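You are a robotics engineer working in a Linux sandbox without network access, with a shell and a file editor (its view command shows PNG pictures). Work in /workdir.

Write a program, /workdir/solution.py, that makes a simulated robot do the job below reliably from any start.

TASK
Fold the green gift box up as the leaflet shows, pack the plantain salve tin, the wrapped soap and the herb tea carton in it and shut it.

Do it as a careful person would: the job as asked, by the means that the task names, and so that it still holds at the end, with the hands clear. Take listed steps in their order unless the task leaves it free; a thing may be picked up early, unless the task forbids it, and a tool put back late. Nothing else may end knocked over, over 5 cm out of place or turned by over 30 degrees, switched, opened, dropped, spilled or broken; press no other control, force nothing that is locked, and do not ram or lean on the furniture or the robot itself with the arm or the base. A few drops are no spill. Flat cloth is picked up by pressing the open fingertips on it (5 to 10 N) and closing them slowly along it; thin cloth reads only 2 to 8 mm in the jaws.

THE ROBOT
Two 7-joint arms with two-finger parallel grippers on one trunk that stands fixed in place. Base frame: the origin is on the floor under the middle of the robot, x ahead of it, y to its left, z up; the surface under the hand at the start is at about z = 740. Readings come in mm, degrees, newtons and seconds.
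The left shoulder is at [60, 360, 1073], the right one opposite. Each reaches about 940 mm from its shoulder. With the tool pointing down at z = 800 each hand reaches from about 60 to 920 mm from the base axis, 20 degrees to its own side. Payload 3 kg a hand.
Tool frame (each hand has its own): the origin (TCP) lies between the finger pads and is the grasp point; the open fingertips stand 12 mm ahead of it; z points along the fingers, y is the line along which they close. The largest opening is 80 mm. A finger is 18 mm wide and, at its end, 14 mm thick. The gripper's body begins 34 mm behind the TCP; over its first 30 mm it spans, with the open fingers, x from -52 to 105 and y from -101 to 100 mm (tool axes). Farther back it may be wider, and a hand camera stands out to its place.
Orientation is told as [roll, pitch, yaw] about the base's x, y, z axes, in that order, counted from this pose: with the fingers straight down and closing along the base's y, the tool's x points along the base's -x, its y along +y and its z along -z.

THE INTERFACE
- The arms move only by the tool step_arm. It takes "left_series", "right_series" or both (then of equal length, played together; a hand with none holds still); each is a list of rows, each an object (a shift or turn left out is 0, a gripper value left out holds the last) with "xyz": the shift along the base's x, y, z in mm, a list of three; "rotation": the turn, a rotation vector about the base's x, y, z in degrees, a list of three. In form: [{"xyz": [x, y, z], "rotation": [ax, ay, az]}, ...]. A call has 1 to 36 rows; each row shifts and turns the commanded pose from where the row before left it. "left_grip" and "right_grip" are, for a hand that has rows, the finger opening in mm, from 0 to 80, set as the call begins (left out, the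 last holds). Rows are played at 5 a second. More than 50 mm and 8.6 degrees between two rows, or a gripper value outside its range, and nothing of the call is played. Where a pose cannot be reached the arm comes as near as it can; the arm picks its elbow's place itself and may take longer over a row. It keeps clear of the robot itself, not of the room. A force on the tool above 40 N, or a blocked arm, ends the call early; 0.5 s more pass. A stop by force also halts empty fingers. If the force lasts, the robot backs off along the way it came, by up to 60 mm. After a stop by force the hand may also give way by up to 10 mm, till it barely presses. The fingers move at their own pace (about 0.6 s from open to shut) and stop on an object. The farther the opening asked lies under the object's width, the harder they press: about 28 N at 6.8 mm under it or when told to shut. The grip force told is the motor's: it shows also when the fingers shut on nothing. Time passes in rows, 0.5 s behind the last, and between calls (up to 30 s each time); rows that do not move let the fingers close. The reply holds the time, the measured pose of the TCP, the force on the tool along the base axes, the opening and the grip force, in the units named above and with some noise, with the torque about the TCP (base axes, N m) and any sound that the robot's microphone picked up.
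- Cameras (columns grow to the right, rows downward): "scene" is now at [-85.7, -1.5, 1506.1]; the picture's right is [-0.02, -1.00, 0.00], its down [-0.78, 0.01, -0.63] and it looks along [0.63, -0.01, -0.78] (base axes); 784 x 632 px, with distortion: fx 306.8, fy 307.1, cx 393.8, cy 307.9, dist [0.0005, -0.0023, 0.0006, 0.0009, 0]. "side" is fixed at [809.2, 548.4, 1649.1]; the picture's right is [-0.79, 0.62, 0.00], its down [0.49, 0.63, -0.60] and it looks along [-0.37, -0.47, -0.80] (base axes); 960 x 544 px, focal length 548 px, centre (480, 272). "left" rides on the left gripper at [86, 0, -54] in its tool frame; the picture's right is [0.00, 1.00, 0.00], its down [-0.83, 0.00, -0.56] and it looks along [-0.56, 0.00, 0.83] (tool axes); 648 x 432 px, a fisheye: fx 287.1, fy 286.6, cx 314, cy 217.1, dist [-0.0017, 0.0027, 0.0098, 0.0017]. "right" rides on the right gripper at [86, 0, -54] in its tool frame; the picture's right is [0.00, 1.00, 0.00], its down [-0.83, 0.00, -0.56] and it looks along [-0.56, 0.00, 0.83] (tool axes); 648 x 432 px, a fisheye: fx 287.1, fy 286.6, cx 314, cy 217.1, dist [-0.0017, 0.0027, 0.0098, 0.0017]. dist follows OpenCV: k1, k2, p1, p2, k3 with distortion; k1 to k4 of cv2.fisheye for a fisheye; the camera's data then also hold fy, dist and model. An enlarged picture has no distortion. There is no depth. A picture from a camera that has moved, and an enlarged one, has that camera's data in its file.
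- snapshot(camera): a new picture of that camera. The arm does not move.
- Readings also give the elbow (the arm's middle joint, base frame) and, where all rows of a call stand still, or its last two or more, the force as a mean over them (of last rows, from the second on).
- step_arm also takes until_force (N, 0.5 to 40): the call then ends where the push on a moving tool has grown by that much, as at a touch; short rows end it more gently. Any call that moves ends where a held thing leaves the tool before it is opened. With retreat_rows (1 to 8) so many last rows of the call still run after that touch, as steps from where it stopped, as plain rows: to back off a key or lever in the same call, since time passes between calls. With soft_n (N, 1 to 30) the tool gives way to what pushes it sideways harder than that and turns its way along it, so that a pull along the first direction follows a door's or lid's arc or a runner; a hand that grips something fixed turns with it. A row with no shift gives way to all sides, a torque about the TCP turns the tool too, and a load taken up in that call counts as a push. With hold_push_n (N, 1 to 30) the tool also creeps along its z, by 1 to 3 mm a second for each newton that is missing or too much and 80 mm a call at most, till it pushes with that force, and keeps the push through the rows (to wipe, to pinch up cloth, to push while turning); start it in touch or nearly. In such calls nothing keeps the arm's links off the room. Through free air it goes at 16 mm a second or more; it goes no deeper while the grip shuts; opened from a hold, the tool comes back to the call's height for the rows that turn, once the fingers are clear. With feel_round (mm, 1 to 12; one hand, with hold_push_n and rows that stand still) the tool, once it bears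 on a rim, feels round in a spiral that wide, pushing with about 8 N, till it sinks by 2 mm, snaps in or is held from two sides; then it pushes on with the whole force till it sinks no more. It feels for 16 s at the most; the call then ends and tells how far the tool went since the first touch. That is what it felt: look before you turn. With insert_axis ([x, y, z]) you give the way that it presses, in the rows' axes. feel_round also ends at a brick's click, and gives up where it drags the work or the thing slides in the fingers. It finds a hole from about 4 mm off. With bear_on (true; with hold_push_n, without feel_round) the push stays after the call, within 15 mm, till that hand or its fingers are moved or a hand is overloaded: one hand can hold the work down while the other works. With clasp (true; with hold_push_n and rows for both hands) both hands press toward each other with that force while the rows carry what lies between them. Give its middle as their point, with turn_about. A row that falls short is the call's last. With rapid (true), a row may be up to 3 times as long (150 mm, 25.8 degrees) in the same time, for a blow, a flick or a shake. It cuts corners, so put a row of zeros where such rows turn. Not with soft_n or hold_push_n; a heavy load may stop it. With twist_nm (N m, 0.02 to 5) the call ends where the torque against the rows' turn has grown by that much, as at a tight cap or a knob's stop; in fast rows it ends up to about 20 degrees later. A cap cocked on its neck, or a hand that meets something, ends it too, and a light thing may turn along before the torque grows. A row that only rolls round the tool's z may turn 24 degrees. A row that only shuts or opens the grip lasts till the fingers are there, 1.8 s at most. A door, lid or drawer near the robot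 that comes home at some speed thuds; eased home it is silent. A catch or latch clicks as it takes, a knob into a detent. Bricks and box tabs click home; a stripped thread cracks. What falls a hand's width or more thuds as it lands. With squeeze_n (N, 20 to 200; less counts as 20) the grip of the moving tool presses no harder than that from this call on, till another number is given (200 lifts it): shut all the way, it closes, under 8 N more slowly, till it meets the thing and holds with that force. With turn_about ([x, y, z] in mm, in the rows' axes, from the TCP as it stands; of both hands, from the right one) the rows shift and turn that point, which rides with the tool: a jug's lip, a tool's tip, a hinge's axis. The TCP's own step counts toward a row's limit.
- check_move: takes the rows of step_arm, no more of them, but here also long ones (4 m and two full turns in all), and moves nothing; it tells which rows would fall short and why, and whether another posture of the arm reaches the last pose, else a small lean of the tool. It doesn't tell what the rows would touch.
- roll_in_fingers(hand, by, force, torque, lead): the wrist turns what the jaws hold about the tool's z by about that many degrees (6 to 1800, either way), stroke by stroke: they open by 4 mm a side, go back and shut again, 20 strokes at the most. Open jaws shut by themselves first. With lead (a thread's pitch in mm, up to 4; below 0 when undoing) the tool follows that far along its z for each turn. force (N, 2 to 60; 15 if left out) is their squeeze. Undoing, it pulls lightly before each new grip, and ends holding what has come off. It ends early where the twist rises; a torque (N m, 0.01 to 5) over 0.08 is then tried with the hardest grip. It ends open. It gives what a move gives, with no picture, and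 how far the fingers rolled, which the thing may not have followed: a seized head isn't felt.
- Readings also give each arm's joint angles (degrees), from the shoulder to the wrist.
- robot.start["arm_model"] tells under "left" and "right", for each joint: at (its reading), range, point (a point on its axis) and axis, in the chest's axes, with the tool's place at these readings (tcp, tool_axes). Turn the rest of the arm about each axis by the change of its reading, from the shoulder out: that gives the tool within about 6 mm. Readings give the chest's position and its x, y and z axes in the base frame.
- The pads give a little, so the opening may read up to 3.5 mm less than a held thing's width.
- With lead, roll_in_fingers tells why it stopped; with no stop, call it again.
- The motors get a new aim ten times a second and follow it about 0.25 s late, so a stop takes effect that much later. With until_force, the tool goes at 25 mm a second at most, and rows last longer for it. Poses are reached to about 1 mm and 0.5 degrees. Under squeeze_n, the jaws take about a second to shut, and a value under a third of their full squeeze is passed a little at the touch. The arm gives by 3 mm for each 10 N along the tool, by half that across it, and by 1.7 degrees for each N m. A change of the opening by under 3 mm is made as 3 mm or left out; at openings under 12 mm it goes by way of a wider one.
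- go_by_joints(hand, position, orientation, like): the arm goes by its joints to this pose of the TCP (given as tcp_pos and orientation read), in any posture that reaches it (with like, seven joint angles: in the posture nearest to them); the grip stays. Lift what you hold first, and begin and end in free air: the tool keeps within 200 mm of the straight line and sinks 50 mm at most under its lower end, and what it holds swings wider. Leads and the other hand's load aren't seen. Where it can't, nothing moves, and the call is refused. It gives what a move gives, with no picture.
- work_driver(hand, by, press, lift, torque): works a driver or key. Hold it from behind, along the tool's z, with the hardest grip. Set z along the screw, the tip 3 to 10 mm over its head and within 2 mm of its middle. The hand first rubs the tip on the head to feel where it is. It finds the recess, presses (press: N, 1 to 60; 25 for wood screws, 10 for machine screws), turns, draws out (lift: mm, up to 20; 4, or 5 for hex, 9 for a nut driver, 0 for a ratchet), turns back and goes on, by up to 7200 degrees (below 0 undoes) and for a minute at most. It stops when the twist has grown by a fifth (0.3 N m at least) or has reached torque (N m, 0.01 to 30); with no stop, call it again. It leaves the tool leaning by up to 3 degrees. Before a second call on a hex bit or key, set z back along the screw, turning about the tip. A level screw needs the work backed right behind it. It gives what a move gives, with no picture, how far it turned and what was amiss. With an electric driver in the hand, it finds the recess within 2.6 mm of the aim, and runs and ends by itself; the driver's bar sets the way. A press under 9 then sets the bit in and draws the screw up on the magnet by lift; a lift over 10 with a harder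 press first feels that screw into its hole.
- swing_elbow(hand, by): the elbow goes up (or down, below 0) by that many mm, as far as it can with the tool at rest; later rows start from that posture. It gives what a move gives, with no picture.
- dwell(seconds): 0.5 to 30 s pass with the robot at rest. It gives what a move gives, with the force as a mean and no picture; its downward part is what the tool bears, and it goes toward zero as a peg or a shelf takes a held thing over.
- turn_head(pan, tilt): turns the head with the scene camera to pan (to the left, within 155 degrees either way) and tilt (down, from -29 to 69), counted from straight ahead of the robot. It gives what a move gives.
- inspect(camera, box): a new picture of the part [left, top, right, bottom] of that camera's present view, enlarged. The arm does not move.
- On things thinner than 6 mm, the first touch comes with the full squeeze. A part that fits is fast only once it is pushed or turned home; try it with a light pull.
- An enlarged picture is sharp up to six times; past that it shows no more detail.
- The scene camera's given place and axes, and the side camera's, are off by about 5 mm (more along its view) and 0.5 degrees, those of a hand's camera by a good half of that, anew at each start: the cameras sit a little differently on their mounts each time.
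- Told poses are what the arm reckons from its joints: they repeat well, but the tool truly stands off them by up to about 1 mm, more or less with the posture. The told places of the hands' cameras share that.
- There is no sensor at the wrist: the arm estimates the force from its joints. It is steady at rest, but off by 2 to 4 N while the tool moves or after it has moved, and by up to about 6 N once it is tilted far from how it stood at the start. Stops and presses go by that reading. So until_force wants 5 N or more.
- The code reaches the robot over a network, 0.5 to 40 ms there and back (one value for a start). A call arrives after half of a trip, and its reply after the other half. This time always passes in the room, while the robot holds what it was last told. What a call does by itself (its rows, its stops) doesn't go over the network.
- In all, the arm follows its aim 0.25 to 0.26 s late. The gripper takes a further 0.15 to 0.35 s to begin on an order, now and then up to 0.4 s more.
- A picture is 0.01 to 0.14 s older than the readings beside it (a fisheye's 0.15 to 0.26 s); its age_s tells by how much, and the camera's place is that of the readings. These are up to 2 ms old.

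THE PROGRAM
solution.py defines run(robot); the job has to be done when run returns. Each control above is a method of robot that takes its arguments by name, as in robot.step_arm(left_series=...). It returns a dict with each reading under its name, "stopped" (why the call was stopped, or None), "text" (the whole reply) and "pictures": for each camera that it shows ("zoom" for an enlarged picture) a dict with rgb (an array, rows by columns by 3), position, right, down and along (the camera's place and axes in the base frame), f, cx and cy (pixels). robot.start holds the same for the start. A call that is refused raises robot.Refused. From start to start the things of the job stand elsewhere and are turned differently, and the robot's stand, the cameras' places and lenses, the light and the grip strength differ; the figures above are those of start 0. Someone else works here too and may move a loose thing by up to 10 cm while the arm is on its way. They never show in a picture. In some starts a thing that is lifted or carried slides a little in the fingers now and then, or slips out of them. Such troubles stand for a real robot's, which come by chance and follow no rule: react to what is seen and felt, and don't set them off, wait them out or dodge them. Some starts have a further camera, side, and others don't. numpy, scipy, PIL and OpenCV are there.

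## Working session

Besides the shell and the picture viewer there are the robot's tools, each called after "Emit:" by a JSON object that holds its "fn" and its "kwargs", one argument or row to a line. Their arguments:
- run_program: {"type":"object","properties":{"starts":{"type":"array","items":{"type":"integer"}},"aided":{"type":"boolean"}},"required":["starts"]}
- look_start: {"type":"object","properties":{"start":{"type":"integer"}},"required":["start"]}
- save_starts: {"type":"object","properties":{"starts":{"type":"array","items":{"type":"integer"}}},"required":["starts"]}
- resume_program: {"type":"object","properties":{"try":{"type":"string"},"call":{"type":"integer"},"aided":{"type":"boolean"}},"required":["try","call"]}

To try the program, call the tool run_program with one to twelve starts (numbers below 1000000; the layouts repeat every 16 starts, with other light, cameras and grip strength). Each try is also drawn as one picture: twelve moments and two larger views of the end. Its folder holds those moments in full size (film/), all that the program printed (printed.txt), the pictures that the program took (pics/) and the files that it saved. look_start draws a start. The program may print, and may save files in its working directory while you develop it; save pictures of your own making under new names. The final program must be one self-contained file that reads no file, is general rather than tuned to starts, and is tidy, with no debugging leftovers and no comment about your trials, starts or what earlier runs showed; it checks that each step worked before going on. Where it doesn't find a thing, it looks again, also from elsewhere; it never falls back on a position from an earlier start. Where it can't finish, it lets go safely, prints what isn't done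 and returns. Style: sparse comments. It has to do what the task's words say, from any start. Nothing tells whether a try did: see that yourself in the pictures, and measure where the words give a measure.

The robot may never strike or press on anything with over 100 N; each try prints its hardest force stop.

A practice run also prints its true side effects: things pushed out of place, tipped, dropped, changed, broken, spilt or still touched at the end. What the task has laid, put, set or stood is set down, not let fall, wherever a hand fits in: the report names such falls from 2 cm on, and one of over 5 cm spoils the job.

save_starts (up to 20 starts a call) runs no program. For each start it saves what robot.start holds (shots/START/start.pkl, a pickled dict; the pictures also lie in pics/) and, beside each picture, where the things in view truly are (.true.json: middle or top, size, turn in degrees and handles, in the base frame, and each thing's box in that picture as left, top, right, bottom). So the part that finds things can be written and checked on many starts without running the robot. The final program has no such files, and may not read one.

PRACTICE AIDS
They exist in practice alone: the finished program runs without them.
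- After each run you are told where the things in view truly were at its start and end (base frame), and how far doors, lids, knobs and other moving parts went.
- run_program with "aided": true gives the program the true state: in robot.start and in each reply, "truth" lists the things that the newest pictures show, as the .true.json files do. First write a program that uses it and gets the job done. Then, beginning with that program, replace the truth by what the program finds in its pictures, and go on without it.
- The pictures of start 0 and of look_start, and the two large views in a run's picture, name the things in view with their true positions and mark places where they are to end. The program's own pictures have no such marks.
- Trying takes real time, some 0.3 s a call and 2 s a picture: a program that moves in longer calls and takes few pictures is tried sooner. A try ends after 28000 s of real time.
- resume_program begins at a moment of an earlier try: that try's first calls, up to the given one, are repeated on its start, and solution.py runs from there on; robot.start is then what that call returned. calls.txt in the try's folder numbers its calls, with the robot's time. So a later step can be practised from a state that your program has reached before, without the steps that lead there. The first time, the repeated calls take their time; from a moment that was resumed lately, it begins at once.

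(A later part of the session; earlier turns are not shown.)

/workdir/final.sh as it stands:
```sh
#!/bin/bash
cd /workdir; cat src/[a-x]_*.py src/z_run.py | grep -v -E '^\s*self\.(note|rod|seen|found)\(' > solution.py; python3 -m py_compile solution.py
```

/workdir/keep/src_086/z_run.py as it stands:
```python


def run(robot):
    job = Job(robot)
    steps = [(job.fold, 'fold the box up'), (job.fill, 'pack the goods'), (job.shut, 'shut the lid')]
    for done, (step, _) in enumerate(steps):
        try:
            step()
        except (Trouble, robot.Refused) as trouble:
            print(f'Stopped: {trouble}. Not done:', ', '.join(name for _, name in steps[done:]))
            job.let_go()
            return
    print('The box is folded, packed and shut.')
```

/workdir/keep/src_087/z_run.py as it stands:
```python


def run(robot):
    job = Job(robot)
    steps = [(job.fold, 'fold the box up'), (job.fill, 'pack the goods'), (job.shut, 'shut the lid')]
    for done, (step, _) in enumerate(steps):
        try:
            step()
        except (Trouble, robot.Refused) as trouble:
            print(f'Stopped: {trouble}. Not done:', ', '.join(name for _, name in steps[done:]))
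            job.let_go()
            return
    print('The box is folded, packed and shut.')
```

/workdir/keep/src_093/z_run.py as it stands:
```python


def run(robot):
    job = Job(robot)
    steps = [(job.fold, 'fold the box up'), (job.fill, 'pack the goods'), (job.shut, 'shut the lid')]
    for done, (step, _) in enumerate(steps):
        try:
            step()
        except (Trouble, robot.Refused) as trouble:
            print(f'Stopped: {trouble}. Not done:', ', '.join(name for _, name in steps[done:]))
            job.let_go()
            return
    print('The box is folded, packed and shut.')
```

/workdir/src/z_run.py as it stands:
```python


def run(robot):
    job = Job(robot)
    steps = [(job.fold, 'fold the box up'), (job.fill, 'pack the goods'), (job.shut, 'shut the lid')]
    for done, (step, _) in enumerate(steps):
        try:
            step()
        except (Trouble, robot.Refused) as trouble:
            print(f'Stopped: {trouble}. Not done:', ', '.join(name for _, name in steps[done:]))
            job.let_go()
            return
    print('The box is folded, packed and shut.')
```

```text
truly, parts that move: green gift box left lid wing turns from 90 (shut) to 0 (open) degrees: 0 at the start, 0 to 159.8 on the way, 95.2 at the end; green gift box lid turns from 90 (shut) to 0 (open) degrees: -0 at the start, -0 to 91.3 on the way, 91.3 at the end; green gift box tuck flap turns from 90 (shut) to 0 (open) degrees: -0 at the start, -0 to 111.4 on the way, 88.3 at the end; green gift box left back ear turns from 90 (shut) to 0 (open) degrees: 0 at the start, -25.4 to 138.1 on the way, 89.5 at the end; green gift box back wall turns from 90 (shut) to 0 (open) degrees: -0 at the start, -0 to 146.9 on the way, 91.3 at the end; green gift box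 right front ear turns from 90 (shut) to 0 (open) degrees: -0 at the start, -11.4 to 128.8 on the way, 89.4 at the end; green gift box right lid wing turns from 90 (shut) to 0 (open) degrees: 0 at the start, 0 to 159 on the way, 94.7 at the end; green gift box left outer wall turns from 90 (shut) to 0 (open) degrees: -0 at the start, -0.4 to 90.4 on the way, 89.5 at the end

start 84: the program ran to its end; ended at 1015 s after 596 calls; force stops 1, the hardest at 40 N; side effects: none; picture: runs/094_start84/film.png
truly, at the start (base frame, mm): green gift box middle [524.0, -90.0, 741.0], turned 156.0 degrees; plantain salve tin middle [463.0, 211.0, 749.0], turned -179.0 degrees; green gift box inside top [522.0, -94.0, 743.0], turned 156.0 degrees; wrapped soap middle [519.0, 111.0, 749.0], turned 121.0 degrees; herb tea carton middle [640.0, -494.0, 749.0], turned -4.0 degrees; green gift box left lid wing middle [553.0, -279.0, 741.0], turned to 0.0 degrees (shut 90.0, open 0.0); green gift box tuck flap middle [429.0, -307.0, 741.0], turned to -0.0 degrees (shut 90.0, open 0.0); green gift box right front ear middle [452.0, 28.0, 741.0], turned to -0.0 degrees (shut 90.0, open 0.0); green gift box front wall middle [556.0, -17.0, 741.0], turned to 0.0 degrees (shut 90.0, open 0.0); green gift box lid middle [459.0, -237.0, 741.0], turned to -0.0 degrees (shut 90.0, open 0.0); green gift box left back ear middle [595.0, -209.0, 741.0], turned to 0.0 degrees (shut 90.0, open 0.0); green gift box back wall middle [491.0, -165.0, 741.0], turned to -0.0 degrees (shut 90.0, open 0.0); green gift box left front ear middle [659.0, -63.0, 741.0], turned to -0.0 degrees (shut 90.0, open 0.0); green gift box right outer wall middle [412.0, -42.0, 741.0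], turned to -0.0 degrees (shut 90.0, open 0.0); green gift box right wall top middle [383.0, -29.0, 741.0], turned to -0.0 degrees (shut 90.0, open 0.0); green gift box right lid wing middle [365.0, -197.0, 741.0], turned to 0.0 degrees (shut 90.0, open 0.0)
truly, at the end (base frame, mm): green gift box middle [435.0, -5.0, 741.0], turned -96.0 degrees; plantain salve tin middle [432.0, -4.0, 752.0], turned -178.0 degrees; green gift box inside top [439.0, -6.0, 743.0], turned -96.0 degrees; wrapped soap middle [441.0, 47.0, 752.0], turned 171.0 degrees; herb tea carton middle [432.0, -54.0, 752.0], turned -3.0 degrees; green gift box right wall top middle [425.0, -95.0, 798.0], turned to 93.7 degrees (shut 90.0, open 0.0); green gift box left wall top middle [445.0, 84.0, 798.0], turned to 94.8 degrees (shut 90.0, open 0.0); green gift box right back ear middle [454.0, -98.0, 768.0], turned to 89.5 degrees (shut 90.0, open 0.0); green gift box right outer wall middle [425.0, -98.0, 770.0], turned to 89.5 degrees (shut 90.0, open 0.0); green gift box right inner wall middle [426.0, -91.0, 770.0], turned to 85.6 degrees (shut 90.0, open 0.0); green gift box left outer wall middle [446.0, 88.0, 770.0], turned to 89.5 degrees (shut 90.0, open 0.0); green gift box right lid wing middle [427.0, -84.0, 776.0], turned to 96.7 degrees (shut 90.0, open 0.0); green gift box left front ear middle [416.0, 88.0, 769.0], turned to 89.4 degrees (shut 90.0, open 0.0); green gift box right front ear middle [396.0, -92.0, 769.0], turned to 89.4 degrees (shut 90.0, open 0.0); green gift box left back ear middle [474.0, 81.0, 768.0], turned to 89.5 degrees (shut 90.0, open 0.0); green gift box left inner wall middle [445.0, 81.0, 770.0], turned to 84.5 degrees (shut 90.0, open 0.0)
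truly, parts that move: green gift box left lid wing turns from 90 (shut) to 0 (open) degrees: 0 at the start, 0 to 160 on the way, 95.4 at the end; green gift box tuck flap turns from 90 (shut) to 0 (open) degrees: -0 at the start, -0 to 104.4 on the way, 88.3 at the end; green gift box right front ear turns from 90 (shut) to 0 (open) degrees: -0 at the start, -10.1 to 135.2 on the way, 89.4 at the end; green gift box front wall turns from 90 (shut) to 0 (open) degrees: 0 at the start, 0 to 139.6 on the way, 89.1 at the end; green gift box lid turns from 90 (shut) to 0 (open) degrees: -0 at the start, -0 to 91.3 on the way, 91.3 at the end; green gift box left back ear turns from 90 (shut) to 0 (open) degrees: 0 at the start, -28.2 to 136 on the way, 89.5 at the end; green gift box back wall turns from 90 (shut) to 0 (open) degrees: -0 at the start, -0 to 148.3 on the way, 91.3 at the end; green gift box left front ear turns from 90 (shut) to 0 (open) degrees: -0 at the start, -10.1 to 136.8 on the way, 89.4 at the end
```

```bash
cd /workdir && ./final.sh; cat > b.sh <<'E'
for d in runs/$1_*; do echo "== ${d#*start} $(tail -3 $d/log.txt | grep Box | tail -1 | grep -o 'lid=[0-9/]*') $(cat $d/printed.txt | cut -c1-80)"; grep -E '^[a-z_]+:|passed its limit' $d/log.txt | sed 's/the force on the tool passed its limit//; s/a move was cut short//' | cut -c1-110 | uniq -c | head -12; done
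E
bash b.sh 094
```

```text
== 51 lid=90/91 
      1 [142.3] ! ['attempt:1320', 'slide_blank:782'] stopped in row 5 (right hand):  at 40 N (the reading
      1 [143.8] ! ['attempt:1320', 'slide_blank:782'] stopped in row 6 (right hand):  at 40 N (the reading
== 71 lid=90/91 
== 75 lid=90/91 
      1 [75.2] ! ['attempt:1320', 'slide_blank:782'] stopped in row 5 (right hand):  at 40 N (the reading
      1 [125.5] ! ['attempt:1320', 'slide_blank:782'] stopped in row 9 (left hand):  at 40 N (the readings
== 76 lid=88/91 
      1 [125.8] ! ['attempt:1320', 'slide_blank:782'] stopped in row 13 (left hand):  at 40 N (the reading
      1 [192.6] ! ['front_wall:1362', 'fold_front:797'] stopped in row 7 (left hand):  at 40 N (the readings
== 77 lid=90/91 
== 78 lid=90/91 
      1 [107.2] ! ['attempt:1320', 'slide_blank:782'] stopped in row 21 (right hand):  at 40 N (the readin
      1 stow: : stopped in row 5 (right hand): the held thing left the tool; the commanded pose is now the measured on
== 79 lid=90/91 
== 80 lid=90/91 
== 81 lid=88/91 
      1 set_aside: : stopped in row 5 (left hand): the held thing left the tool; the commanded pose is now the measure
      1 [173.1] ! ['front_wall:1362', 'fold_front:797'] stopped in row 6 (left hand):  at 40 N (the readings
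      1 [176.4] ! ['front_wall:1362', 'fold_front:797'] stopped in row 4 (left hand):  at 40 N (the readings
      1 [352.2] ! ['attempt:1320', 'fold_ears:928'] stopped in row 2 (left hand):  at 40 N (the readings
== 82 lid=90/91 
      1 [143.6] ! ['front_wall:1362', 'fold_front:797'] stopped in row 7 (left hand):  at 40 N (the readings
      1 [996.1] ! ['attempt:1320', 'shut_lid:1091'] stopped in row 7 (right hand):  at 45 N (the reading
      1 [1000.3] ! ['attempt:1320', 'shut_lid:1091'] stopped in row 8 (right hand):  at 46 N (the reading
      1 [1004.6] ! ['attempt:1320', 'shut_lid:1091'] stopped in row 8 (right hand):  at 46 N (the reading
      1 [1009.0] ! ['attempt:1320', 'shut_lid:1091'] stopped in row 8 (right hand):  at 46 N (the reading
      1 shut_lid: : stopped in row 8 (right hand):  at 46 N (the readings are from after the stop); the commanded pose
== 83 lid=90/91 
      1 [141.6] ! ['attempt:1320', 'slide_blank:782'] stopped in row 6 (right hand):  at 40 N (the reading
      1 [189.9] ! ['front_wall:1362', 'fold_front:797'] stopped in row 35 (left hand):  at 40 N (the reading
== 84 lid=90/91 
      1 [123.8] ! ['attempt:1320', 'slide_blank:782'] stopped in row 8 (right hand):  at 40 N (the reading
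```

```bash
cd /workdir && cp solution.py /tmp/sol_before.py && ./final.sh && cmp solution.py /tmp/sol_before.py && echo same; wc -l solution.py; grep -n "truth\|open(\|pickle\|imwrite\|np.save" solution.py | head
```

```text
same
1403 solution.py
```

Emit:
{"fn": "run_program", "kwargs": {
  "starts": [85,86,87,88,89,90,91,92,93,94,95,96]
}}

```text
start 85: the program ran to its end; ended at 1024 s after 573 calls; force stops 5, the hardest at 48 N; side effects: none; picture: runs/095_start85/film.png
truly, at the start (base frame, mm): green gift box middle [497.0, 36.0, 741.0], turned -107.0 degrees; plantain salve tin middle [661.0, 234.0, 749.0], turned 105.0 degrees; green gift box inside top [501.0, 35.0, 743.0], turned -107.0 degrees; wrapped soap middle [765.0, 247.0, 749.0], turned -108.0 degrees; herb tea carton middle [661.0, -198.0, 749.0], turned 42.0 degrees; green gift box right lid wing middle [622.0, -109.0, 741.0], turned to 0.0 degrees (shut 90.0, open 0.0); green gift box right back ear middle [541.0, -95.0, 741.0], turned to 0.0 degrees (shut 90.0, open 0.0); green gift box lid middle [651.0, -10.0, 741.0], turned to -0.0 degrees (shut 90.0, open 0.0); green gift box left inner wall middle [551.0, 214.0, 741.0], turned to 0.0 degrees (shut 90.0, open 0.0); green gift box tuck flap middle [723.0, -32.0, 741.0], turned to -0.0 degrees (shut 90.0, open 0.0); green gift box back wall middle [575.0, 13.0, 741.0], turned to -0.0 degrees (shut 90.0, open 0.0); green gift box left wall top middle [542.0, 184.0, 741.0], turned to 0.0 degrees (shut 90.0, open 0.0); green gift box right outer wall middle [462.0, -80.0, 741.0], turned to -0.0 degrees (shut 90.0, open 0.0); green gift box right wall top middle [453.0, -111.0, 741.0], turned to 0.0 degrees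 (shut 90.0, open 0.0); green gift box left outer wall middle [533.0, 153.0, 741.0], turned to -0.0 degrees (shut 90.0, open 0.0); green gift box right inner wall middle [444.0, -141.0, 741.0], turned to 0.0 degrees (shut 90.0, open 0.0)
truly, at the end (base frame, mm): green gift box middle [455.0, 9.0, 742.0], turned -88.0 degrees; plantain salve tin middle [452.0, 8.0, 752.0], turned 103.0 degrees; green gift box inside top [459.0, 9.0, 743.0], turned -88.0 degrees; wrapped soap middle [455.0, 58.0, 752.0], turned 179.0 degrees; herb tea carton middle [458.0, -43.0, 753.0], turned 4.0 degrees; green gift box left wall top middle [452.0, 99.0, 798.0], turned to 94.9 degrees (shut 90.0, open 0.0); green gift box left outer wall middle [451.0, 103.0, 770.0], turned to 89.6 degrees (shut 90.0, open 0.0); green gift box right wall top middle [458.0, -81.0, 798.0], turned to 93.8 degrees (shut 90.0, open 0.0); green gift box left back ear middle [481.0, 100.0, 768.0], turned to 89.5 degrees (shut 90.0, open 0.0); green gift box left inner wall middle [452.0, 96.0, 770.0], turned to 85.2 degrees (shut 90.0, open 0.0); green gift box left front ear middle [422.0, 98.0, 769.0], turned to 89.4 degrees (shut 90.0, open 0.0); green gift box left lid wing middle [453.0, 89.0, 776.0], turned to 97.6 degrees (shut 90.0, open 0.0); green gift box right outer wall middle [458.0, -84.0, 770.0], turned to 89.5 degrees (shut 90.0, open 0.0); green gift box right back ear middle [486.0, -80.0, 768.0], turned to 89.5 degrees (shut 90.0, open 0.0); green gift box right front ear middle [428.0, -82.0, 769.0], turned to 89.4 degrees (shut 90.0, open 0.0); green gift box right inner wall middle [457.0, -77.0, 770.0], turned to 85.5 degrees (shut 90.0, open 0.0)
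truly, parts that move: green gift box right lid wing turns from 90 (shut) to 0 (open) degrees: 0 at the start, 0 to 159.6 on the way, 95 at the end; green gift box right back ear turns from 90 (shut) to 0 (open) degrees: 0 at the start, -24.4 to 137.5 on the way, 89.5 at the end; green gift box lid turns from 90 (shut) to 0 (open) degrees: -0 at the start, -0 to 91.3 on the way, 91.3 at the end; green gift box left inner wall turns from 90 (shut) to 0 (open) degrees: 0 at the start, 0 to 109.5 on the way, 85.2 at the end; green gift box tuck flap turns from 90 (shut) to 0 (open) degrees: -0 at the start, -0 to 112.5 on the way, 88.3 at the end; green gift box back wall turns from 90 (shut) to 0 (open) degrees: -0 at the start, -0 to 146.6 on the way, 91.3 at the end; green gift box left wall top turns from 90 (shut) to 0 (open) degrees: 0 at the start, -0.1 to 99.1 on the way, 94.9 at the end; green gift box right outer wall turns from 90 (shut) to 0 (open) degrees: -0 at the start, -0 to 90.5 on the way, 89.5 at the end
raise_side: a move was cut short: stopped in row 4 (left hand): the force on the tool passed its limit at 46 N (the readings are from after the stop); the commanded pose is now the measured one
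The box is folded, packed and shut.

start 86: the program ran to its end; ended at 1015 s after 574 calls; force stops 2, the hardest at 40 N; side effects: none; picture: runs/095_start86/film.png
truly, at the start (base frame, mm): green gift box middle [555.0, -118.0, 741.0], turned -67.0 degrees; plantain salve tin middle [521.0, 139.0, 749.0], turned -34.0 degrees; green gift box inside top [559.0, -116.0, 743.0], turned -67.0 degrees; wrapped soap middle [707.0, 159.0, 749.0], turned 163.0 degrees; herb tea carton middle [736.0, -339.0, 749.0], turned 8.0 degrees; green gift box right front ear middle [526.0, -253.0, 741.0], turned to -0.0 degrees (shut 90.0, open 0.0); green gift box left inner wall middle [482.0, 52.0, 741.0], turned to 0.0 degrees (shut 90.0, open 0.0); green gift box right wall top middle [616.0, -259.0, 741.0], turned to 0.0 degrees (shut 90.0, open 0.0); green gift box right inner wall middle [628.0, -288.0, 741.0], turned to 0.0 degrees (shut 90.0, open 0.0); green gift box right outer wall middle [603.0, -230.0, 741.0], turned to -0.0 degrees (shut 90.0, open 0.0); green gift box left wall top middle [495.0, 24.0, 741.0], turned to 0.0 degrees (shut 90.0, open 0.0); green gift box left back ear middle [584.0, 17.0, 741.0], turned to 0.0 degrees (shut 90.0, open 0.0); green gift box left outer wall middle [507.0, -6.0, 741.0], turned to -0.0 degrees (shut 90.0, open 0.0); green gift box front wall middle [481.0, -150.0, 741.0], turned to -0.0 degrees (shut 90.0, open 0.0); green gift box left lid wing middle [663.0, 40.0, 741.0], turned to 0.0 degrees (shut 90.0, open 0.0); green gift box right back ear middle [673.0, -190.0, 741.0], turned to 0.0 degrees (shut 90.0, open 0.0)
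truly, at the end (base frame, mm): green gift box middle [503.0, 2.0, 742.0], turned -90.0 degrees; plantain salve tin middle [500.0, 3.0, 752.0], turned -35.0 degrees; green gift box inside top [507.0, 2.0, 743.0], turned -90.0 degrees; wrapped soap middle [506.0, 51.0, 752.0], turned 177.0 degrees; herb tea carton middle [505.0, -49.0, 753.0], turned 3.0 degrees; green gift box left wall top middle [503.0, 92.0, 798.0], turned to 94.8 degrees (shut 90.0, open 0.0); green gift box right wall top middle [503.0, -88.0, 798.0], turned to 94.8 degrees (shut 90.0, open 0.0); green gift box left outer wall middle [503.0, 95.0, 770.0], turned to 89.6 degrees (shut 90.0, open 0.0); green gift box left front ear middle [473.0, 92.0, 769.0], turned to 89.4 degrees (shut 90.0, open 0.0); green gift box right outer wall middle [503.0, -92.0, 770.0], turned to 89.6 degrees (shut 90.0, open 0.0); green gift box left inner wall middle [503.0, 89.0, 770.0], turned to 84.9 degrees (shut 90.0, open 0.0); green gift box right front ear middle [473.0, -88.0, 769.0], turned to 89.4 degrees (shut 90.0, open 0.0); green gift box left back ear middle [532.0, 92.0, 768.0], turned to 89.5 degrees (shut 90.0, open 0.0); green gift box left lid wing middle [504.0, 81.0, 776.0], turned to 98.1 degrees (shut 90.0, open 0.0); green gift box right inner wall middle [503.0, -85.0, 770.0], turned to 85.1 degrees (shut 90.0, open 0.0); green gift box right back ear middle [532.0, -88.0, 768.0], turned to 89.5 degrees (shut 90.0, open 0.0)
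truly, parts that move: green gift box right front ear turns from 90 (shut) to 0 (open) degrees: -0 at the start, -14.7 to 131.7 on the way, 89.4 at the end; green gift box left inner wall turns from 90 (shut) to 0 (open) degrees: 0 at the start, 0 to 103.5 on the way, 84.9 at the end; green gift box right wall top turns from 90 (shut) to 0 (open) degrees: 0 at the start, -0.1 to 95.1 on the way, 94.8 at the end; green gift box right inner wall turns from 90 (shut) to 0 (open) degrees: 0 at the start, -0.1 to 111.6 on the way, 85.1 at the end; green gift box right outer wall turns from 90 (shut) to 0 (open) degrees: -0 at the start, -0 to 90.5 on the way, 89.6 at the end; green gift box left wall top turns from 90 (shut) to 0 (open) degrees: 0 at the start, -0.1 to 99.4 on the way, 94.8 at the end; green gift box left back ear turns from 90 (shut) to 0 (open) degrees: 0 at the start, -27.1 to 136.9 on the way, 89.5 at the end; green gift box left outer wall turns from 90 (shut) to 0 (open) degrees: -0 at the start, -0.2 to 90.4 on the way, 89.6 at the end
The box is folded, packed and shut.

start 87: the program ran to its end; ended at 1175 s after 647 calls; force stops 4, the hardest at 40 N; side effects: none; picture: runs/095_start87/film.png
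truly, at the start (base frame, mm): green gift box middle [684.0, -72.0, 741.0], turned 135.0 degrees; plantain salve tin middle [877.0, 261.0, 749.0], turned -72.0 degrees; green gift box inside top [681.0, -75.0, 743.0], turned 135.0 degrees; wrapped soap middle [666.0, 176.0, 749.0], turned -130.0 degrees; herb tea carton middle [653.0, -355.0, 749.0], turned -120.0 degrees; green gift box left lid wing middle [644.0, -259.0, 741.0], turned to 0.0 degrees (shut 90.0, open 0.0); green gift box tuck flap middle [518.0, -240.0, 741.0], turned to -0.0 degrees (shut 90.0, open 0.0); green gift box lid middle [571.0, -186.0, 741.0], turned to -0.0 degrees (shut 90.0, open 0.0); green gift box left back ear middle [708.0, -208.0, 741.0], turned to 0.0 degrees (shut 90.0, open 0.0); green gift box right inner wall middle [553.0, 58.0, 741.0], turned to 0.0 degrees (shut 90.0, open 0.0); green gift box back wall middle [627.0, -130.0, 741.0], turned to -0.0 degrees (shut 90.0, open 0.0); green gift box right front ear middle [660.0, 64.0, 741.0], turned to -0.0 degrees (shut 90.0, open 0.0); green gift box right wall top middle [575.0, 36.0, 741.0], turned to 0.0 degrees (shut 90.0, open 0.0); green gift box right lid wing middle [498.0, -114.0, 741.0], turned to 0.0 degrees (shut 90.0, open 0.0); green gift box right outer wall middle [598.0, 14.0, 741.0], turned to -0.0 degrees (shut 90.0, open 0.0); green gift box left outer wall middle [771.0, -158.0, 741.0], turned to -0.0 degrees (shut 90.0, open 0.0)
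truly, at the end (base frame, mm): green gift box middle [532.0, -8.0, 741.0], turned -99.0 degrees; plantain salve tin middle [530.0, -7.0, 752.0], turned -77.0 degrees; green gift box inside top [536.0, -9.0, 743.0], turned -99.0 degrees; wrapped soap middle [540.0, 41.0, 752.0], turned 168.0 degrees; herb tea carton middle [528.0, -57.0, 752.0], turned 174.0 degrees; green gift box right wall top middle [518.0, -97.0, 798.0], turned to 93.8 degrees (shut 90.0, open 0.0); green gift box right outer wall middle [518.0, -100.0, 770.0], turned to 89.5 degrees (shut 90.0, open 0.0); green gift box left wall top middle [545.0, 81.0, 798.0], turned to 93.6 degrees (shut 90.0, open 0.0); green gift box right back ear middle [547.0, -101.0, 768.0], turned to 89.5 degrees (shut 90.0, open 0.0); green gift box right front ear middle [489.0, -93.0, 769.0], turned to 89.4 degrees (shut 90.0, open 0.0); green gift box right inner wall middle [519.0, -93.0, 770.0], turned to 85.5 degrees (shut 90.0, open 0.0); green gift box right lid wing middle [521.0, -87.0, 776.0], turned to 94.8 degrees (shut 90.0, open 0.0); green gift box left front ear middle [516.0, 86.0, 769.0], turned to 89.4 degrees (shut 90.0, open 0.0); green gift box left outer wall middle [546.0, 85.0, 770.0], turned to 89.5 degrees (shut 90.0, open 0.0); green gift box left inner wall middle [545.0, 78.0, 770.0], turned to 85.6 degrees (shut 90.0, open 0.0); green gift box left lid wing middle [544.0, 71.0, 776.0], turned to 96.5 degrees (shut 90.0, open 0.0)
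truly, parts that move: green gift box left lid wing turns from 90 (shut) to 0 (open) degrees: 0 at the start, 0 to 162.1 on the way, 96.5 at the end; green gift box tuck flap turns from 90 (shut) to 0 (open) degrees: -0 at the start, -0 to 113.7 on the way, 88.3 at the end; green gift box lid turns from 90 (shut) to 0 (open) degrees: -0 at the start, -0 to 91.3 on the way, 91.3 at the end; green gift box left back ear turns from 90 (shut) to 0 (open) degrees: 0 at the start, -26.6 to 137.8 on the way, 89.5 at the end; green gift box right inner wall turns from 90 (shut) to 0 (open) degrees: 0 at the start, 0 to 111.2 on the way, 85.5 at the end; green gift box back wall turns from 90 (shut) to 0 (open) degrees: -0 at the start, -0 to 147.3 on the way, 91.3 at the end; green gift box right front ear turns from 90 (shut) to 0 (open) degrees: -0 at the start, -13.6 to 132 on the way, 89.4 at the end; green gift box right wall top turns from 90 (shut) to 0 (open) degrees: 0 at the start, -0.1 to 95 on the way, 93.8 at the end
stow: a move was cut short: stopped in row 16 (left hand): the held thing left the tool; the commanded pose is now the measured one
The box is folded, packed and shut.

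start 88: the program ran to its end; ended at 86 s after 67 calls; force stops 0; side effects: none; picture: runs/095_start88/film.png
truly, at the start (base frame, mm): green gift box middle [576.0, -23.0, 741.0], turned -99.0 degrees; plantain salve tin middle [526.0, 216.0, 749.0], turned -160.0 degrees; green gift box inside top [580.0, -24.0, 743.0], turned -99.0 degrees; wrapped soap middle [716.0, 296.0, 749.0], turned -158.0 degrees; herb tea carton middle [737.0, -326.0, 749.0], turned 3.0 degrees; green gift box right inner wall middle [546.0, -206.0, 741.0], turned to 0.0 degrees (shut 90.0, open 0.0); green gift box right wall top middle [551.0, -175.0, 741.0], turned to 0.0 degrees (shut 90.0, open 0.0); green gift box right outer wall middle [556.0, -143.0, 741.0], turned to -0.0 degrees (shut 90.0, open 0.0); green gift box right front ear middle [479.0, -121.0, 741.0], turned to -0.0 degrees (shut 90.0, open 0.0); green gift box right back ear middle [636.0, -147.0, 741.0], turned to 0.0 degrees (shut 90.0, open 0.0); green gift box left inner wall middle [606.0, 160.0, 741.0], turned to 0.0 degrees (shut 90.0, open 0.0); green gift box left front ear middle [516.0, 101.0, 741.0], turned to -0.0 degrees (shut 90.0, open 0.0); green gift box left wall top middle [601.0, 129.0, 741.0], turned to 0.0 degrees (shut 90.0, open 0.0); green gift box left outer wall middle [596.0, 97.0, 741.0], turned to -0.0 degrees (shut 90.0, open 0.0); green gift box right lid wing middle [718.0, -151.0, 741.0], turned to 0.0 degrees (shut 90.0, open 0.0); green gift box front wall middle [497.0, -10.0, 741.0], turned to -0.0 degrees (shut 90.0, open 0.0)
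truly, at the end (base frame, mm): green gift box middle [576.0, -23.0, 741.0], turned -99.0 degrees; plantain salve tin middle [526.0, 216.0, 749.0], turned -160.0 degrees; green gift box inside top [580.0, -24.0, 743.0], turned -99.0 degrees; wrapped soap middle [716.0, 296.0, 749.0], turned -158.0 degrees; herb tea carton middle [737.0, -326.0, 749.0], turned 3.0 degrees; green gift box right inner wall middle [546.0, -206.0, 741.0], turned to 0.0 degrees (shut 90.0, open 0.0); green gift box right wall top middle [551.0, -175.0, 741.0], turned to 0.0 degrees (shut 90.0, open 0.0); green gift box right outer wall middle [556.0, -143.0, 741.0], turned to -0.0 degrees (shut 90.0, open 0.0); green gift box left inner wall middle [606.0, 160.0, 741.0], turned to 0.0 degrees (shut 90.0, open 0.0); green gift box right front ear middle [479.0, -121.0, 741.0], turned to -0.0 degrees (shut 90.0, open 0.0); green gift box left wall top middle [601.0, 129.0, 741.0], turned to 0.0 degrees (shut 90.0, open 0.0); green gift box right back ear middle [636.0, -147.0, 741.0], turned to 0.0 degrees (shut 90.0, open 0.0); green gift box left front ear middle [516.0, 101.0, 741.0], turned to -0.0 degrees (shut 90.0, open 0.0); green gift box left outer wall middle [596.0, 97.0, 741.0], turned to -0.0 degrees (shut 90.0, open 0.0); green gift box right lid wing middle [718.0, -151.0, 741.0], turned to 0.0 degrees (shut 90.0, open 0.0)
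truly, parts that move: green gift box right inner wall turns from 90 (shut) to 0 (open) degrees: 0 at the start, 0 to 0 on the way, 0 at the end; green gift box right wall top turns from 90 (shut) to 0 (open) degrees: 0 at the start, 0 to 0 on the way, 0 at the end; green gift box right outer wall turns from 90 (shut) to 0 (open) degrees: -0 at the start, -0 to -0 on the way, -0 at the end; green gift box right front ear turns from 90 (shut) to 0 (open) degrees: -0 at the start, -0 to -0 on the way, -0 at the end; green gift box right back ear turns from 90 (shut) to 0 (open) degrees: 0 at the start, 0 to 0 on the way, 0 at the end; green gift box left inner wall turns from 90 (shut) to 0 (open) degrees: 0 at the start, 0 to 0 on the way, 0 at the end; green gift box left front ear turns from 90 (shut) to 0 (open) degrees: -0 at the start, -0 to -0 on the way, -0 at the end; green gift box left wall top turns from 90 (shut) to 0 (open) degrees: 0 at the start, 0 to 0 on the way, 0 at the end
survey: the cameras disagree about the blank
survey: the cameras disagree about the blank
survey: the cameras disagree about the blank
Stopped: the workplace cannot be made out. Not done: fold the box up, pack the goods, shut the lid

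start 89: the program ran to its end; ended at 979 s after 536 calls; force stops 0; side effects: none; picture: runs/095_start89/film.png
truly, at the start (base frame, mm): green gift box middle [599.0, 170.0, 741.0], turned -137.0 degrees; plantain salve tin middle [524.0, 409.0, 749.0], turned -115.0 degrees; green gift box inside top [601.0, 167.0, 743.0], turned -137.0 degrees; wrapped soap middle [744.0, 420.0, 749.0], turned 59.0 degrees; herb tea carton middle [588.0, -175.0, 749.0], turned -167.0 degrees; green gift box right inner wall middle [463.0, 44.0, 741.0], turned to 0.0 degrees (shut 90.0, open 0.0); green gift box right wall top middle [486.0, 65.0, 741.0], turned to 0.0 degrees (shut 90.0, open 0.0); green gift box right back ear middle [570.0, 35.0, 741.0], turned to 0.0 degrees (shut 90.0, open 0.0); green gift box right outer wall middle [509.0, 87.0, 741.0], turned to -0.0 degrees (shut 90.0, open 0.0); green gift box right lid wing middle [633.0, -18.0, 741.0], turned to 0.0 degrees (shut 90.0, open 0.0); green gift box right front ear middle [462.0, 151.0, 741.0], turned to -0.0 degrees (shut 90.0, open 0.0); green gift box front wall middle [544.0, 229.0, 741.0], turned to 0.0 degrees (shut 90.0, open 0.0); green gift box back wall middle [654.0, 111.0, 741.0], turned to -0.0 degrees (shut 90.0, open 0.0); green gift box lid middle [708.0, 53.0, 741.0], turned to -0.0 degrees (shut 90.0, open 0.0); green gift box left front ear middle [627.0, 305.0, 741.0], turned to -0.0 degrees (shut 90.0, open 0.0); green gift box tuck flap middle [760.0, -3.0, 741.0], turned to -0.0 degrees (shut 90.0, open 0.0)
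truly, at the end (base frame, mm): green gift box middle [531.0, 49.0, 742.0], turned -88.0 degrees; plantain salve tin middle [527.0, 50.0, 752.0], turned -117.0 degrees; green gift box inside top [535.0, 49.0, 743.0], turned -88.0 degrees; wrapped soap middle [531.0, 98.0, 752.0], turned -2.0 degrees; herb tea carton middle [535.0, 0.0, 753.0], turned -175.0 degrees; green gift box left wall top middle [527.0, 139.0, 798.0], turned to 94.8 degrees (shut 90.0, open 0.0); green gift box left outer wall middle [527.0, 142.0, 770.0], turned to 89.5 degrees (shut 90.0, open 0.0); green gift box left front ear middle [497.0, 138.0, 769.0], turned to 89.4 degrees (shut 90.0, open 0.0); green gift box left inner wall middle [528.0, 136.0, 770.0], turned to 84.9 degrees (shut 90.0, open 0.0); green gift box left lid wing middle [529.0, 129.0, 776.0], turned to 95.5 degrees (shut 90.0, open 0.0); green gift box left back ear middle [556.0, 140.0, 768.0], turned to 89.5 degrees (shut 90.0, open 0.0); green gift box lid middle [531.0, 49.0, 796.0], turned to 91.3 degrees (shut 90.0, open 0.0); green gift box right wall top middle [535.0, -41.0, 798.0], turned to 93.9 degrees (shut 90.0, open 0.0); green gift box front wall middle [478.0, 47.0, 770.0], turned to 89.2 degrees (shut 90.0, open 0.0); green gift box tuck flap middle [481.0, 47.0, 769.0], turned to 88.3 degrees (shut 90.0, open 0.0); green gift box right front ear middle [505.0, -42.0, 769.0], turned to 89.4 degrees (shut 90.0, open 0.0)
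truly, parts that move: green gift box right inner wall turns from 90 (shut) to 0 (open) degrees: 0 at the start, -0.1 to 111.4 on the way, 85.2 at the end; green gift box right wall top turns from 90 (shut) to 0 (open) degrees: 0 at the start, -0.1 to 94.9 on the way, 93.9 at the end; green gift box right back ear turns from 90 (shut) to 0 (open) degrees: 0 at the start, -27.8 to 131.5 on the way, 89.5 at the end; green gift box right outer wall turns from 90 (shut) to 0 (open) degrees: -0 at the start, -0.2 to 90.5 on the way, 89.6 at the end; green gift box right lid wing turns from 90 (shut) to 0 (open) degrees: 0 at the start, 0 to 159.8 on the way, 95.1 at the end; green gift box right front ear turns from 90 (shut) to 0 (open) degrees: -0 at the start, -11 to 131.6 on the way, 89.4 at the end; green gift box front wall turns from 90 (shut) to 0 (open) degrees: 0 at the start, 0 to 140 on the way, 89.2 at the end; green gift box back wall turns from 90 (shut) to 0 (open) degrees: -0 at the start, -0 to 148.1 on the way, 91.3 at the end
The box is folded, packed and shut.

start 90: the program ran to its end; ended at 1132 s after 642 calls; force stops 8, the hardest at 46 N; side effects: none; picture: runs/095_start90/film.png
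truly, at the start (base frame, mm): green gift box middle [617.0, 93.0, 741.0], turned 173.0 degrees; plantain salve tin middle [423.0, 277.0, 749.0], turned -139.0 degrees; green gift box inside top [617.0, 89.0, 743.0], turned 173.0 degrees; wrapped soap middle [447.0, 419.0, 749.0], turned -166.0 degrees; herb tea carton middle [547.0, -271.0, 749.0], turned -131.0 degrees; green gift box right lid wing middle [495.0, -53.0, 741.0], turned to 0.0 degrees (shut 90.0, open 0.0); green gift box right back ear middle [495.0, 28.0, 741.0], turned to 0.0 degrees (shut 90.0, open 0.0); green gift box lid middle [597.0, -66.0, 741.0], turned to -0.0 degrees (shut 90.0, open 0.0); green gift box tuck flap middle [587.0, -141.0, 741.0], turned to -0.0 degrees (shut 90.0, open 0.0); green gift box back wall middle [607.0, 12.0, 741.0], turned to -0.0 degrees (shut 90.0, open 0.0); green gift box right outer wall middle [496.0, 109.0, 741.0], turned to -0.0 degrees (shut 90.0, open 0.0); green gift box right wall top middle [465.0, 113.0, 741.0], turned to 0.0 degrees (shut 90.0, open 0.0); green gift box right inner wall middle [434.0, 117.0, 741.0], turned to 0.0 degrees (shut 90.0, open 0.0); green gift box left lid wing middle [699.0, -80.0, 741.0], turned to 0.0 degrees (shut 90.0, open 0.0); green gift box left back ear middle [719.0, 0.0, 741.0], turned to 0.0 degrees (shut 90.0, open 0.0); green gift box right front ear middle [516.0, 186.0, 741.0], turned to -0.0 degrees (shut 90.0, open 0.0)
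truly, at the end (base frame, mm): green gift box middle [443.0, 1.0, 742.0], turned -89.0 degrees; plantain salve tin middle [440.0, 1.0, 752.0], turned -144.0 degrees; green gift box inside top [447.0, 1.0, 743.0], turned -89.0 degrees; wrapped soap middle [445.0, 50.0, 752.0], turned 178.0 degrees; herb tea carton middle [445.0, -50.0, 753.0], turned -176.0 degrees; green gift box left wall top middle [441.0, 91.0, 798.0], turned to 95.0 degrees (shut 90.0, open 0.0); green gift box right wall top middle [444.0, -89.0, 798.0], turned to 93.9 degrees (shut 90.0, open 0.0); green gift box left outer wall middle [441.0, 95.0, 770.0], turned to 89.6 degrees (shut 90.0, open 0.0); green gift box right outer wall middle [445.0, -92.0, 770.0], turned to 89.5 degrees (shut 90.0, open 0.0); green gift box left back ear middle [470.0, 92.0, 768.0], turned to 89.5 degrees (shut 90.0, open 0.0); green gift box right back ear middle [473.0, -88.0, 768.0], turned to 89.5 degrees (shut 90.0, open 0.0); green gift box left inner wall middle [441.0, 88.0, 770.0], turned to 85.2 degrees (shut 90.0, open 0.0); green gift box right inner wall middle [444.0, -85.0, 770.0], turned to 85.4 degrees (shut 90.0, open 0.0); green gift box right lid wing middle [445.0, -81.0, 775.0], turned to 89.5 degrees (shut 90.0, open 0.0); green gift box right front ear middle [415.0, -90.0, 769.0], turned to 89.4 degrees (shut 90.0, open 0.0); green gift box left front ear middle [411.0, 91.0, 769.0], turned to 89.4 degrees (shut 90.0, open 0.0)
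truly, parts that move: green gift box right lid wing turns from 90 (shut) to 0 (open) degrees: 0 at the start, 0 to 159.3 on the way, 89.5 at the end; green gift box right back ear turns from 90 (shut) to 0 (open) degrees: 0 at the start, -24.4 to 135.9 on the way, 89.5 at the end; green gift box lid turns from 90 (shut) to 0 (open) degrees: -0 at the start, -0 to 91.3 on the way, 91.3 at the end; green gift box tuck flap turns from 90 (shut) to 0 (open) degrees: -0 at the start, -0 to 106.8 on the way, 88.3 at the end; green gift box back wall turns from 90 (shut) to 0 (open) degrees: -0 at the start, -0 to 146.6 on the way, 91.3 at the end; green gift box right outer wall turns from 90 (shut) to 0 (open) degrees: -0 at the start, -0 to 90.4 on the way, 89.5 at the end; green gift box right wall top turns from 90 (shut) to 0 (open) degrees: 0 at the start, -0.2 to 95.1 on the way, 93.9 at the end; green gift box right inner wall turns from 90 (shut) to 0 (open) degrees: 0 at the start, -0.1 to 110.6 on the way, 85.4 at the end
set_aside: a move was cut short: stopped in row 5 (left hand): the held thing left the tool; the commanded pose is now the measured one
set_aside: a move was cut short: stopped in row 2 (left hand): the held thing left the tool; the commanded pose is now the measured one
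shut_lid: a move was cut short: stopped in row 8 (right hand): the force on the tool passed its limit at 45 N (the readings are from after the stop); the commanded pose is now the measured one
The box is folded, packed and shut.

start 91: the program ran to its end; ended at 1098 s after 607 calls; force stops 3, the hardest at 48 N; side effects: none; picture: runs/095_start91/film.png
truly, at the start (base frame, mm): green gift box middle [458.0, -167.0, 741.0], turned 46.0 degrees; plantain salve tin middle [544.0, 318.0, 749.0], turned 81.0 degrees; green gift box inside top [455.0, -164.0, 743.0], turned 46.0 degrees; wrapped soap middle [504.0, 183.0, 749.0], turned -126.0 degrees; herb tea carton middle [500.0, -400.0, 749.0], turned 24.0 degrees; green gift box left front ear middle [436.0, -303.0, 741.0], turned to -0.0 degrees (shut 90.0, open 0.0); green gift box front wall middle [515.0, -223.0, 741.0], turned to -0.0 degrees (shut 90.0, open 0.0); green gift box left outer wall middle [372.0, -254.0, 741.0], turned to -0.0 degrees (shut 90.0, open 0.0); green gift box left wall top middle [350.0, -277.0, 741.0], turned to 0.0 degrees (shut 90.0, open 0.0); green gift box left inner wall middle [328.0, -299.0, 741.0], turned to 0.0 degrees (shut 90.0, open 0.0); green gift box right front ear middle [594.0, -142.0, 741.0], turned to -0.0 degrees (shut 90.0, open 0.0); green gift box left back ear middle [322.0, -192.0, 741.0], turned to 0.0 degrees (shut 90.0, open 0.0); green gift box back wall middle [400.0, -110.0, 741.0], turned to -0.0 degrees (shut 90.0, open 0.0); green gift box right lid wing middle [414.0, 19.0, 741.0], turned to 0.0 degrees (shut 90.0, open 0.0); green gift box right outer wall middle [543.0, -79.0, 741.0], turned to -0.0 degrees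 (shut 90.0, open 0.0); green gift box right back ear middle [480.0, -30.0, 741.0], turned to 0.0 degrees (shut 90.0, open 0.0)
truly, at the end (base frame, mm): green gift box middle [443.0, 3.0, 742.0], turned -98.0 degrees; plantain salve tin middle [439.0, 3.0, 752.0], turned 77.0 degrees; green gift box inside top [447.0, 3.0, 743.0], turned -98.0 degrees; wrapped soap middle [451.0, 53.0, 752.0], turned 170.0 degrees; herb tea carton middle [436.0, -46.0, 753.0], turned -5.0 degrees; green gift box left wall top middle [455.0, 93.0, 798.0], turned to 95.0 degrees (shut 90.0, open 0.0); green gift box right wall top middle [431.0, -86.0, 798.0], turned to 93.2 degrees (shut 90.0, open 0.0); green gift box left outer wall middle [455.0, 96.0, 770.0], turned to 89.6 degrees (shut 90.0, open 0.0); green gift box left front ear middle [425.0, 97.0, 769.0], turned to 89.4 degrees (shut 90.0, open 0.0); green gift box left inner wall middle [454.0, 89.0, 770.0], turned to 85.0 degrees (shut 90.0, open 0.0); green gift box right back ear middle [459.0, -90.0, 768.0], turned to 89.5 degrees (shut 90.0, open 0.0); green gift box left back ear middle [483.0, 89.0, 768.0], turned to 89.5 degrees (shut 90.0, open 0.0); green gift box right outer wall middle [430.0, -89.0, 770.0], turned to 89.5 degrees (shut 90.0, open 0.0); green gift box left lid wing middle [454.0, 82.0, 776.0], turned to 96.3 degrees (shut 90.0, open 0.0); green gift box right inner wall middle [431.0, -82.0, 770.0], turned to 86.1 degrees (shut 90.0, open 0.0); green gift box right lid wing middle [433.0, -76.0, 776.0], turned to 94.7 degrees (shut 90.0, open 0.0)
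truly, parts that move: green gift box left front ear turns from 90 (shut) to 0 (open) degrees: -0 at the start, -13.8 to 133.8 on the way, 89.4 at the end; green gift box front wall turns from 90 (shut) to 0 (open) degrees: -0 at the start, -0 to 141.3 on the way, 89.1 at the end; green gift box left outer wall turns from 90 (shut) to 0 (open) degrees: -0 at the start, -0.6 to 90.4 on the way, 89.6 at the end; green gift box left wall top turns from 90 (shut) to 0 (open) degrees: 0 at the start, 0 to 99.3 on the way, 95 at the end; green gift box left inner wall turns from 90 (shut) to 0 (open) degrees: 0 at the start, 0 to 109.1 on the way, 85 at the end; green gift box right front ear turns from 90 (shut) to 0 (open) degrees: -0 at the start, -13.8 to 133.1 on the way, 89.5 at the end; green gift box left back ear turns from 90 (shut) to 0 (open) degrees: 0 at the start, -27.8 to 136.4 on the way, 89.5 at the end; green gift box back wall turns from 90 (shut) to 0 (open) degrees: -0 at the start, -0 to 148.1 on the way, 91.3 at the end
set_aside: the soap is not in the fingers
The box is folded, packed and shut.

start 92: the program ran to its end; ended at 1008 s after 570 calls; force stops 1, the hardest at 40 N; side effects: none; picture: runs/095_start92/film.png
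truly, at the start (base frame, mm): green gift box middle [707.0, -9.0, 741.0], turned 63.0 degrees; plantain salve tin middle [510.0, 262.0, 749.0], turned -156.0 degrees; green gift box inside top [703.0, -7.0, 743.0], turned 63.0 degrees; wrapped soap middle [648.0, 229.0, 749.0], turned -41.0 degrees; herb tea carton middle [570.0, -288.0, 749.0], turned 111.0 degrees; green gift box left inner wall middle [622.0, -174.0, 741.0], turned to 0.0 degrees (shut 90.0, open 0.0); green gift box left back ear middle [584.0, -73.0, 741.0], turned to 0.0 degrees (shut 90.0, open 0.0); green gift box left wall top middle [636.0, -146.0, 741.0], turned to 0.0 degrees (shut 90.0, open 0.0); green gift box left outer wall middle [651.0, -117.0, 741.0], turned to -0.0 degrees (shut 90.0, open 0.0); green gift box left lid wing middle [517.0, -27.0, 741.0], turned to 0.0 degrees (shut 90.0, open 0.0); green gift box right lid wing middle [611.0, 156.0, 741.0], turned to 0.0 degrees (shut 90.0, open 0.0); green gift box left front ear middle [726.0, -146.0, 741.0], turned to -0.0 degrees (shut 90.0, open 0.0); green gift box back wall middle [634.0, 28.0, 741.0], turned to -0.0 degrees (shut 90.0, open 0.0); green gift box right back ear middle [688.0, 128.0, 741.0], turned to 0.0 degrees (shut 90.0, open 0.0); green gift box lid middle [564.0, 65.0, 741.0], turned to -0.0 degrees (shut 90.0, open 0.0); green gift box tuck flap middle [497.0, 99.0, 741.0], turned to -0.0 degrees (shut 90.0, open 0.0)
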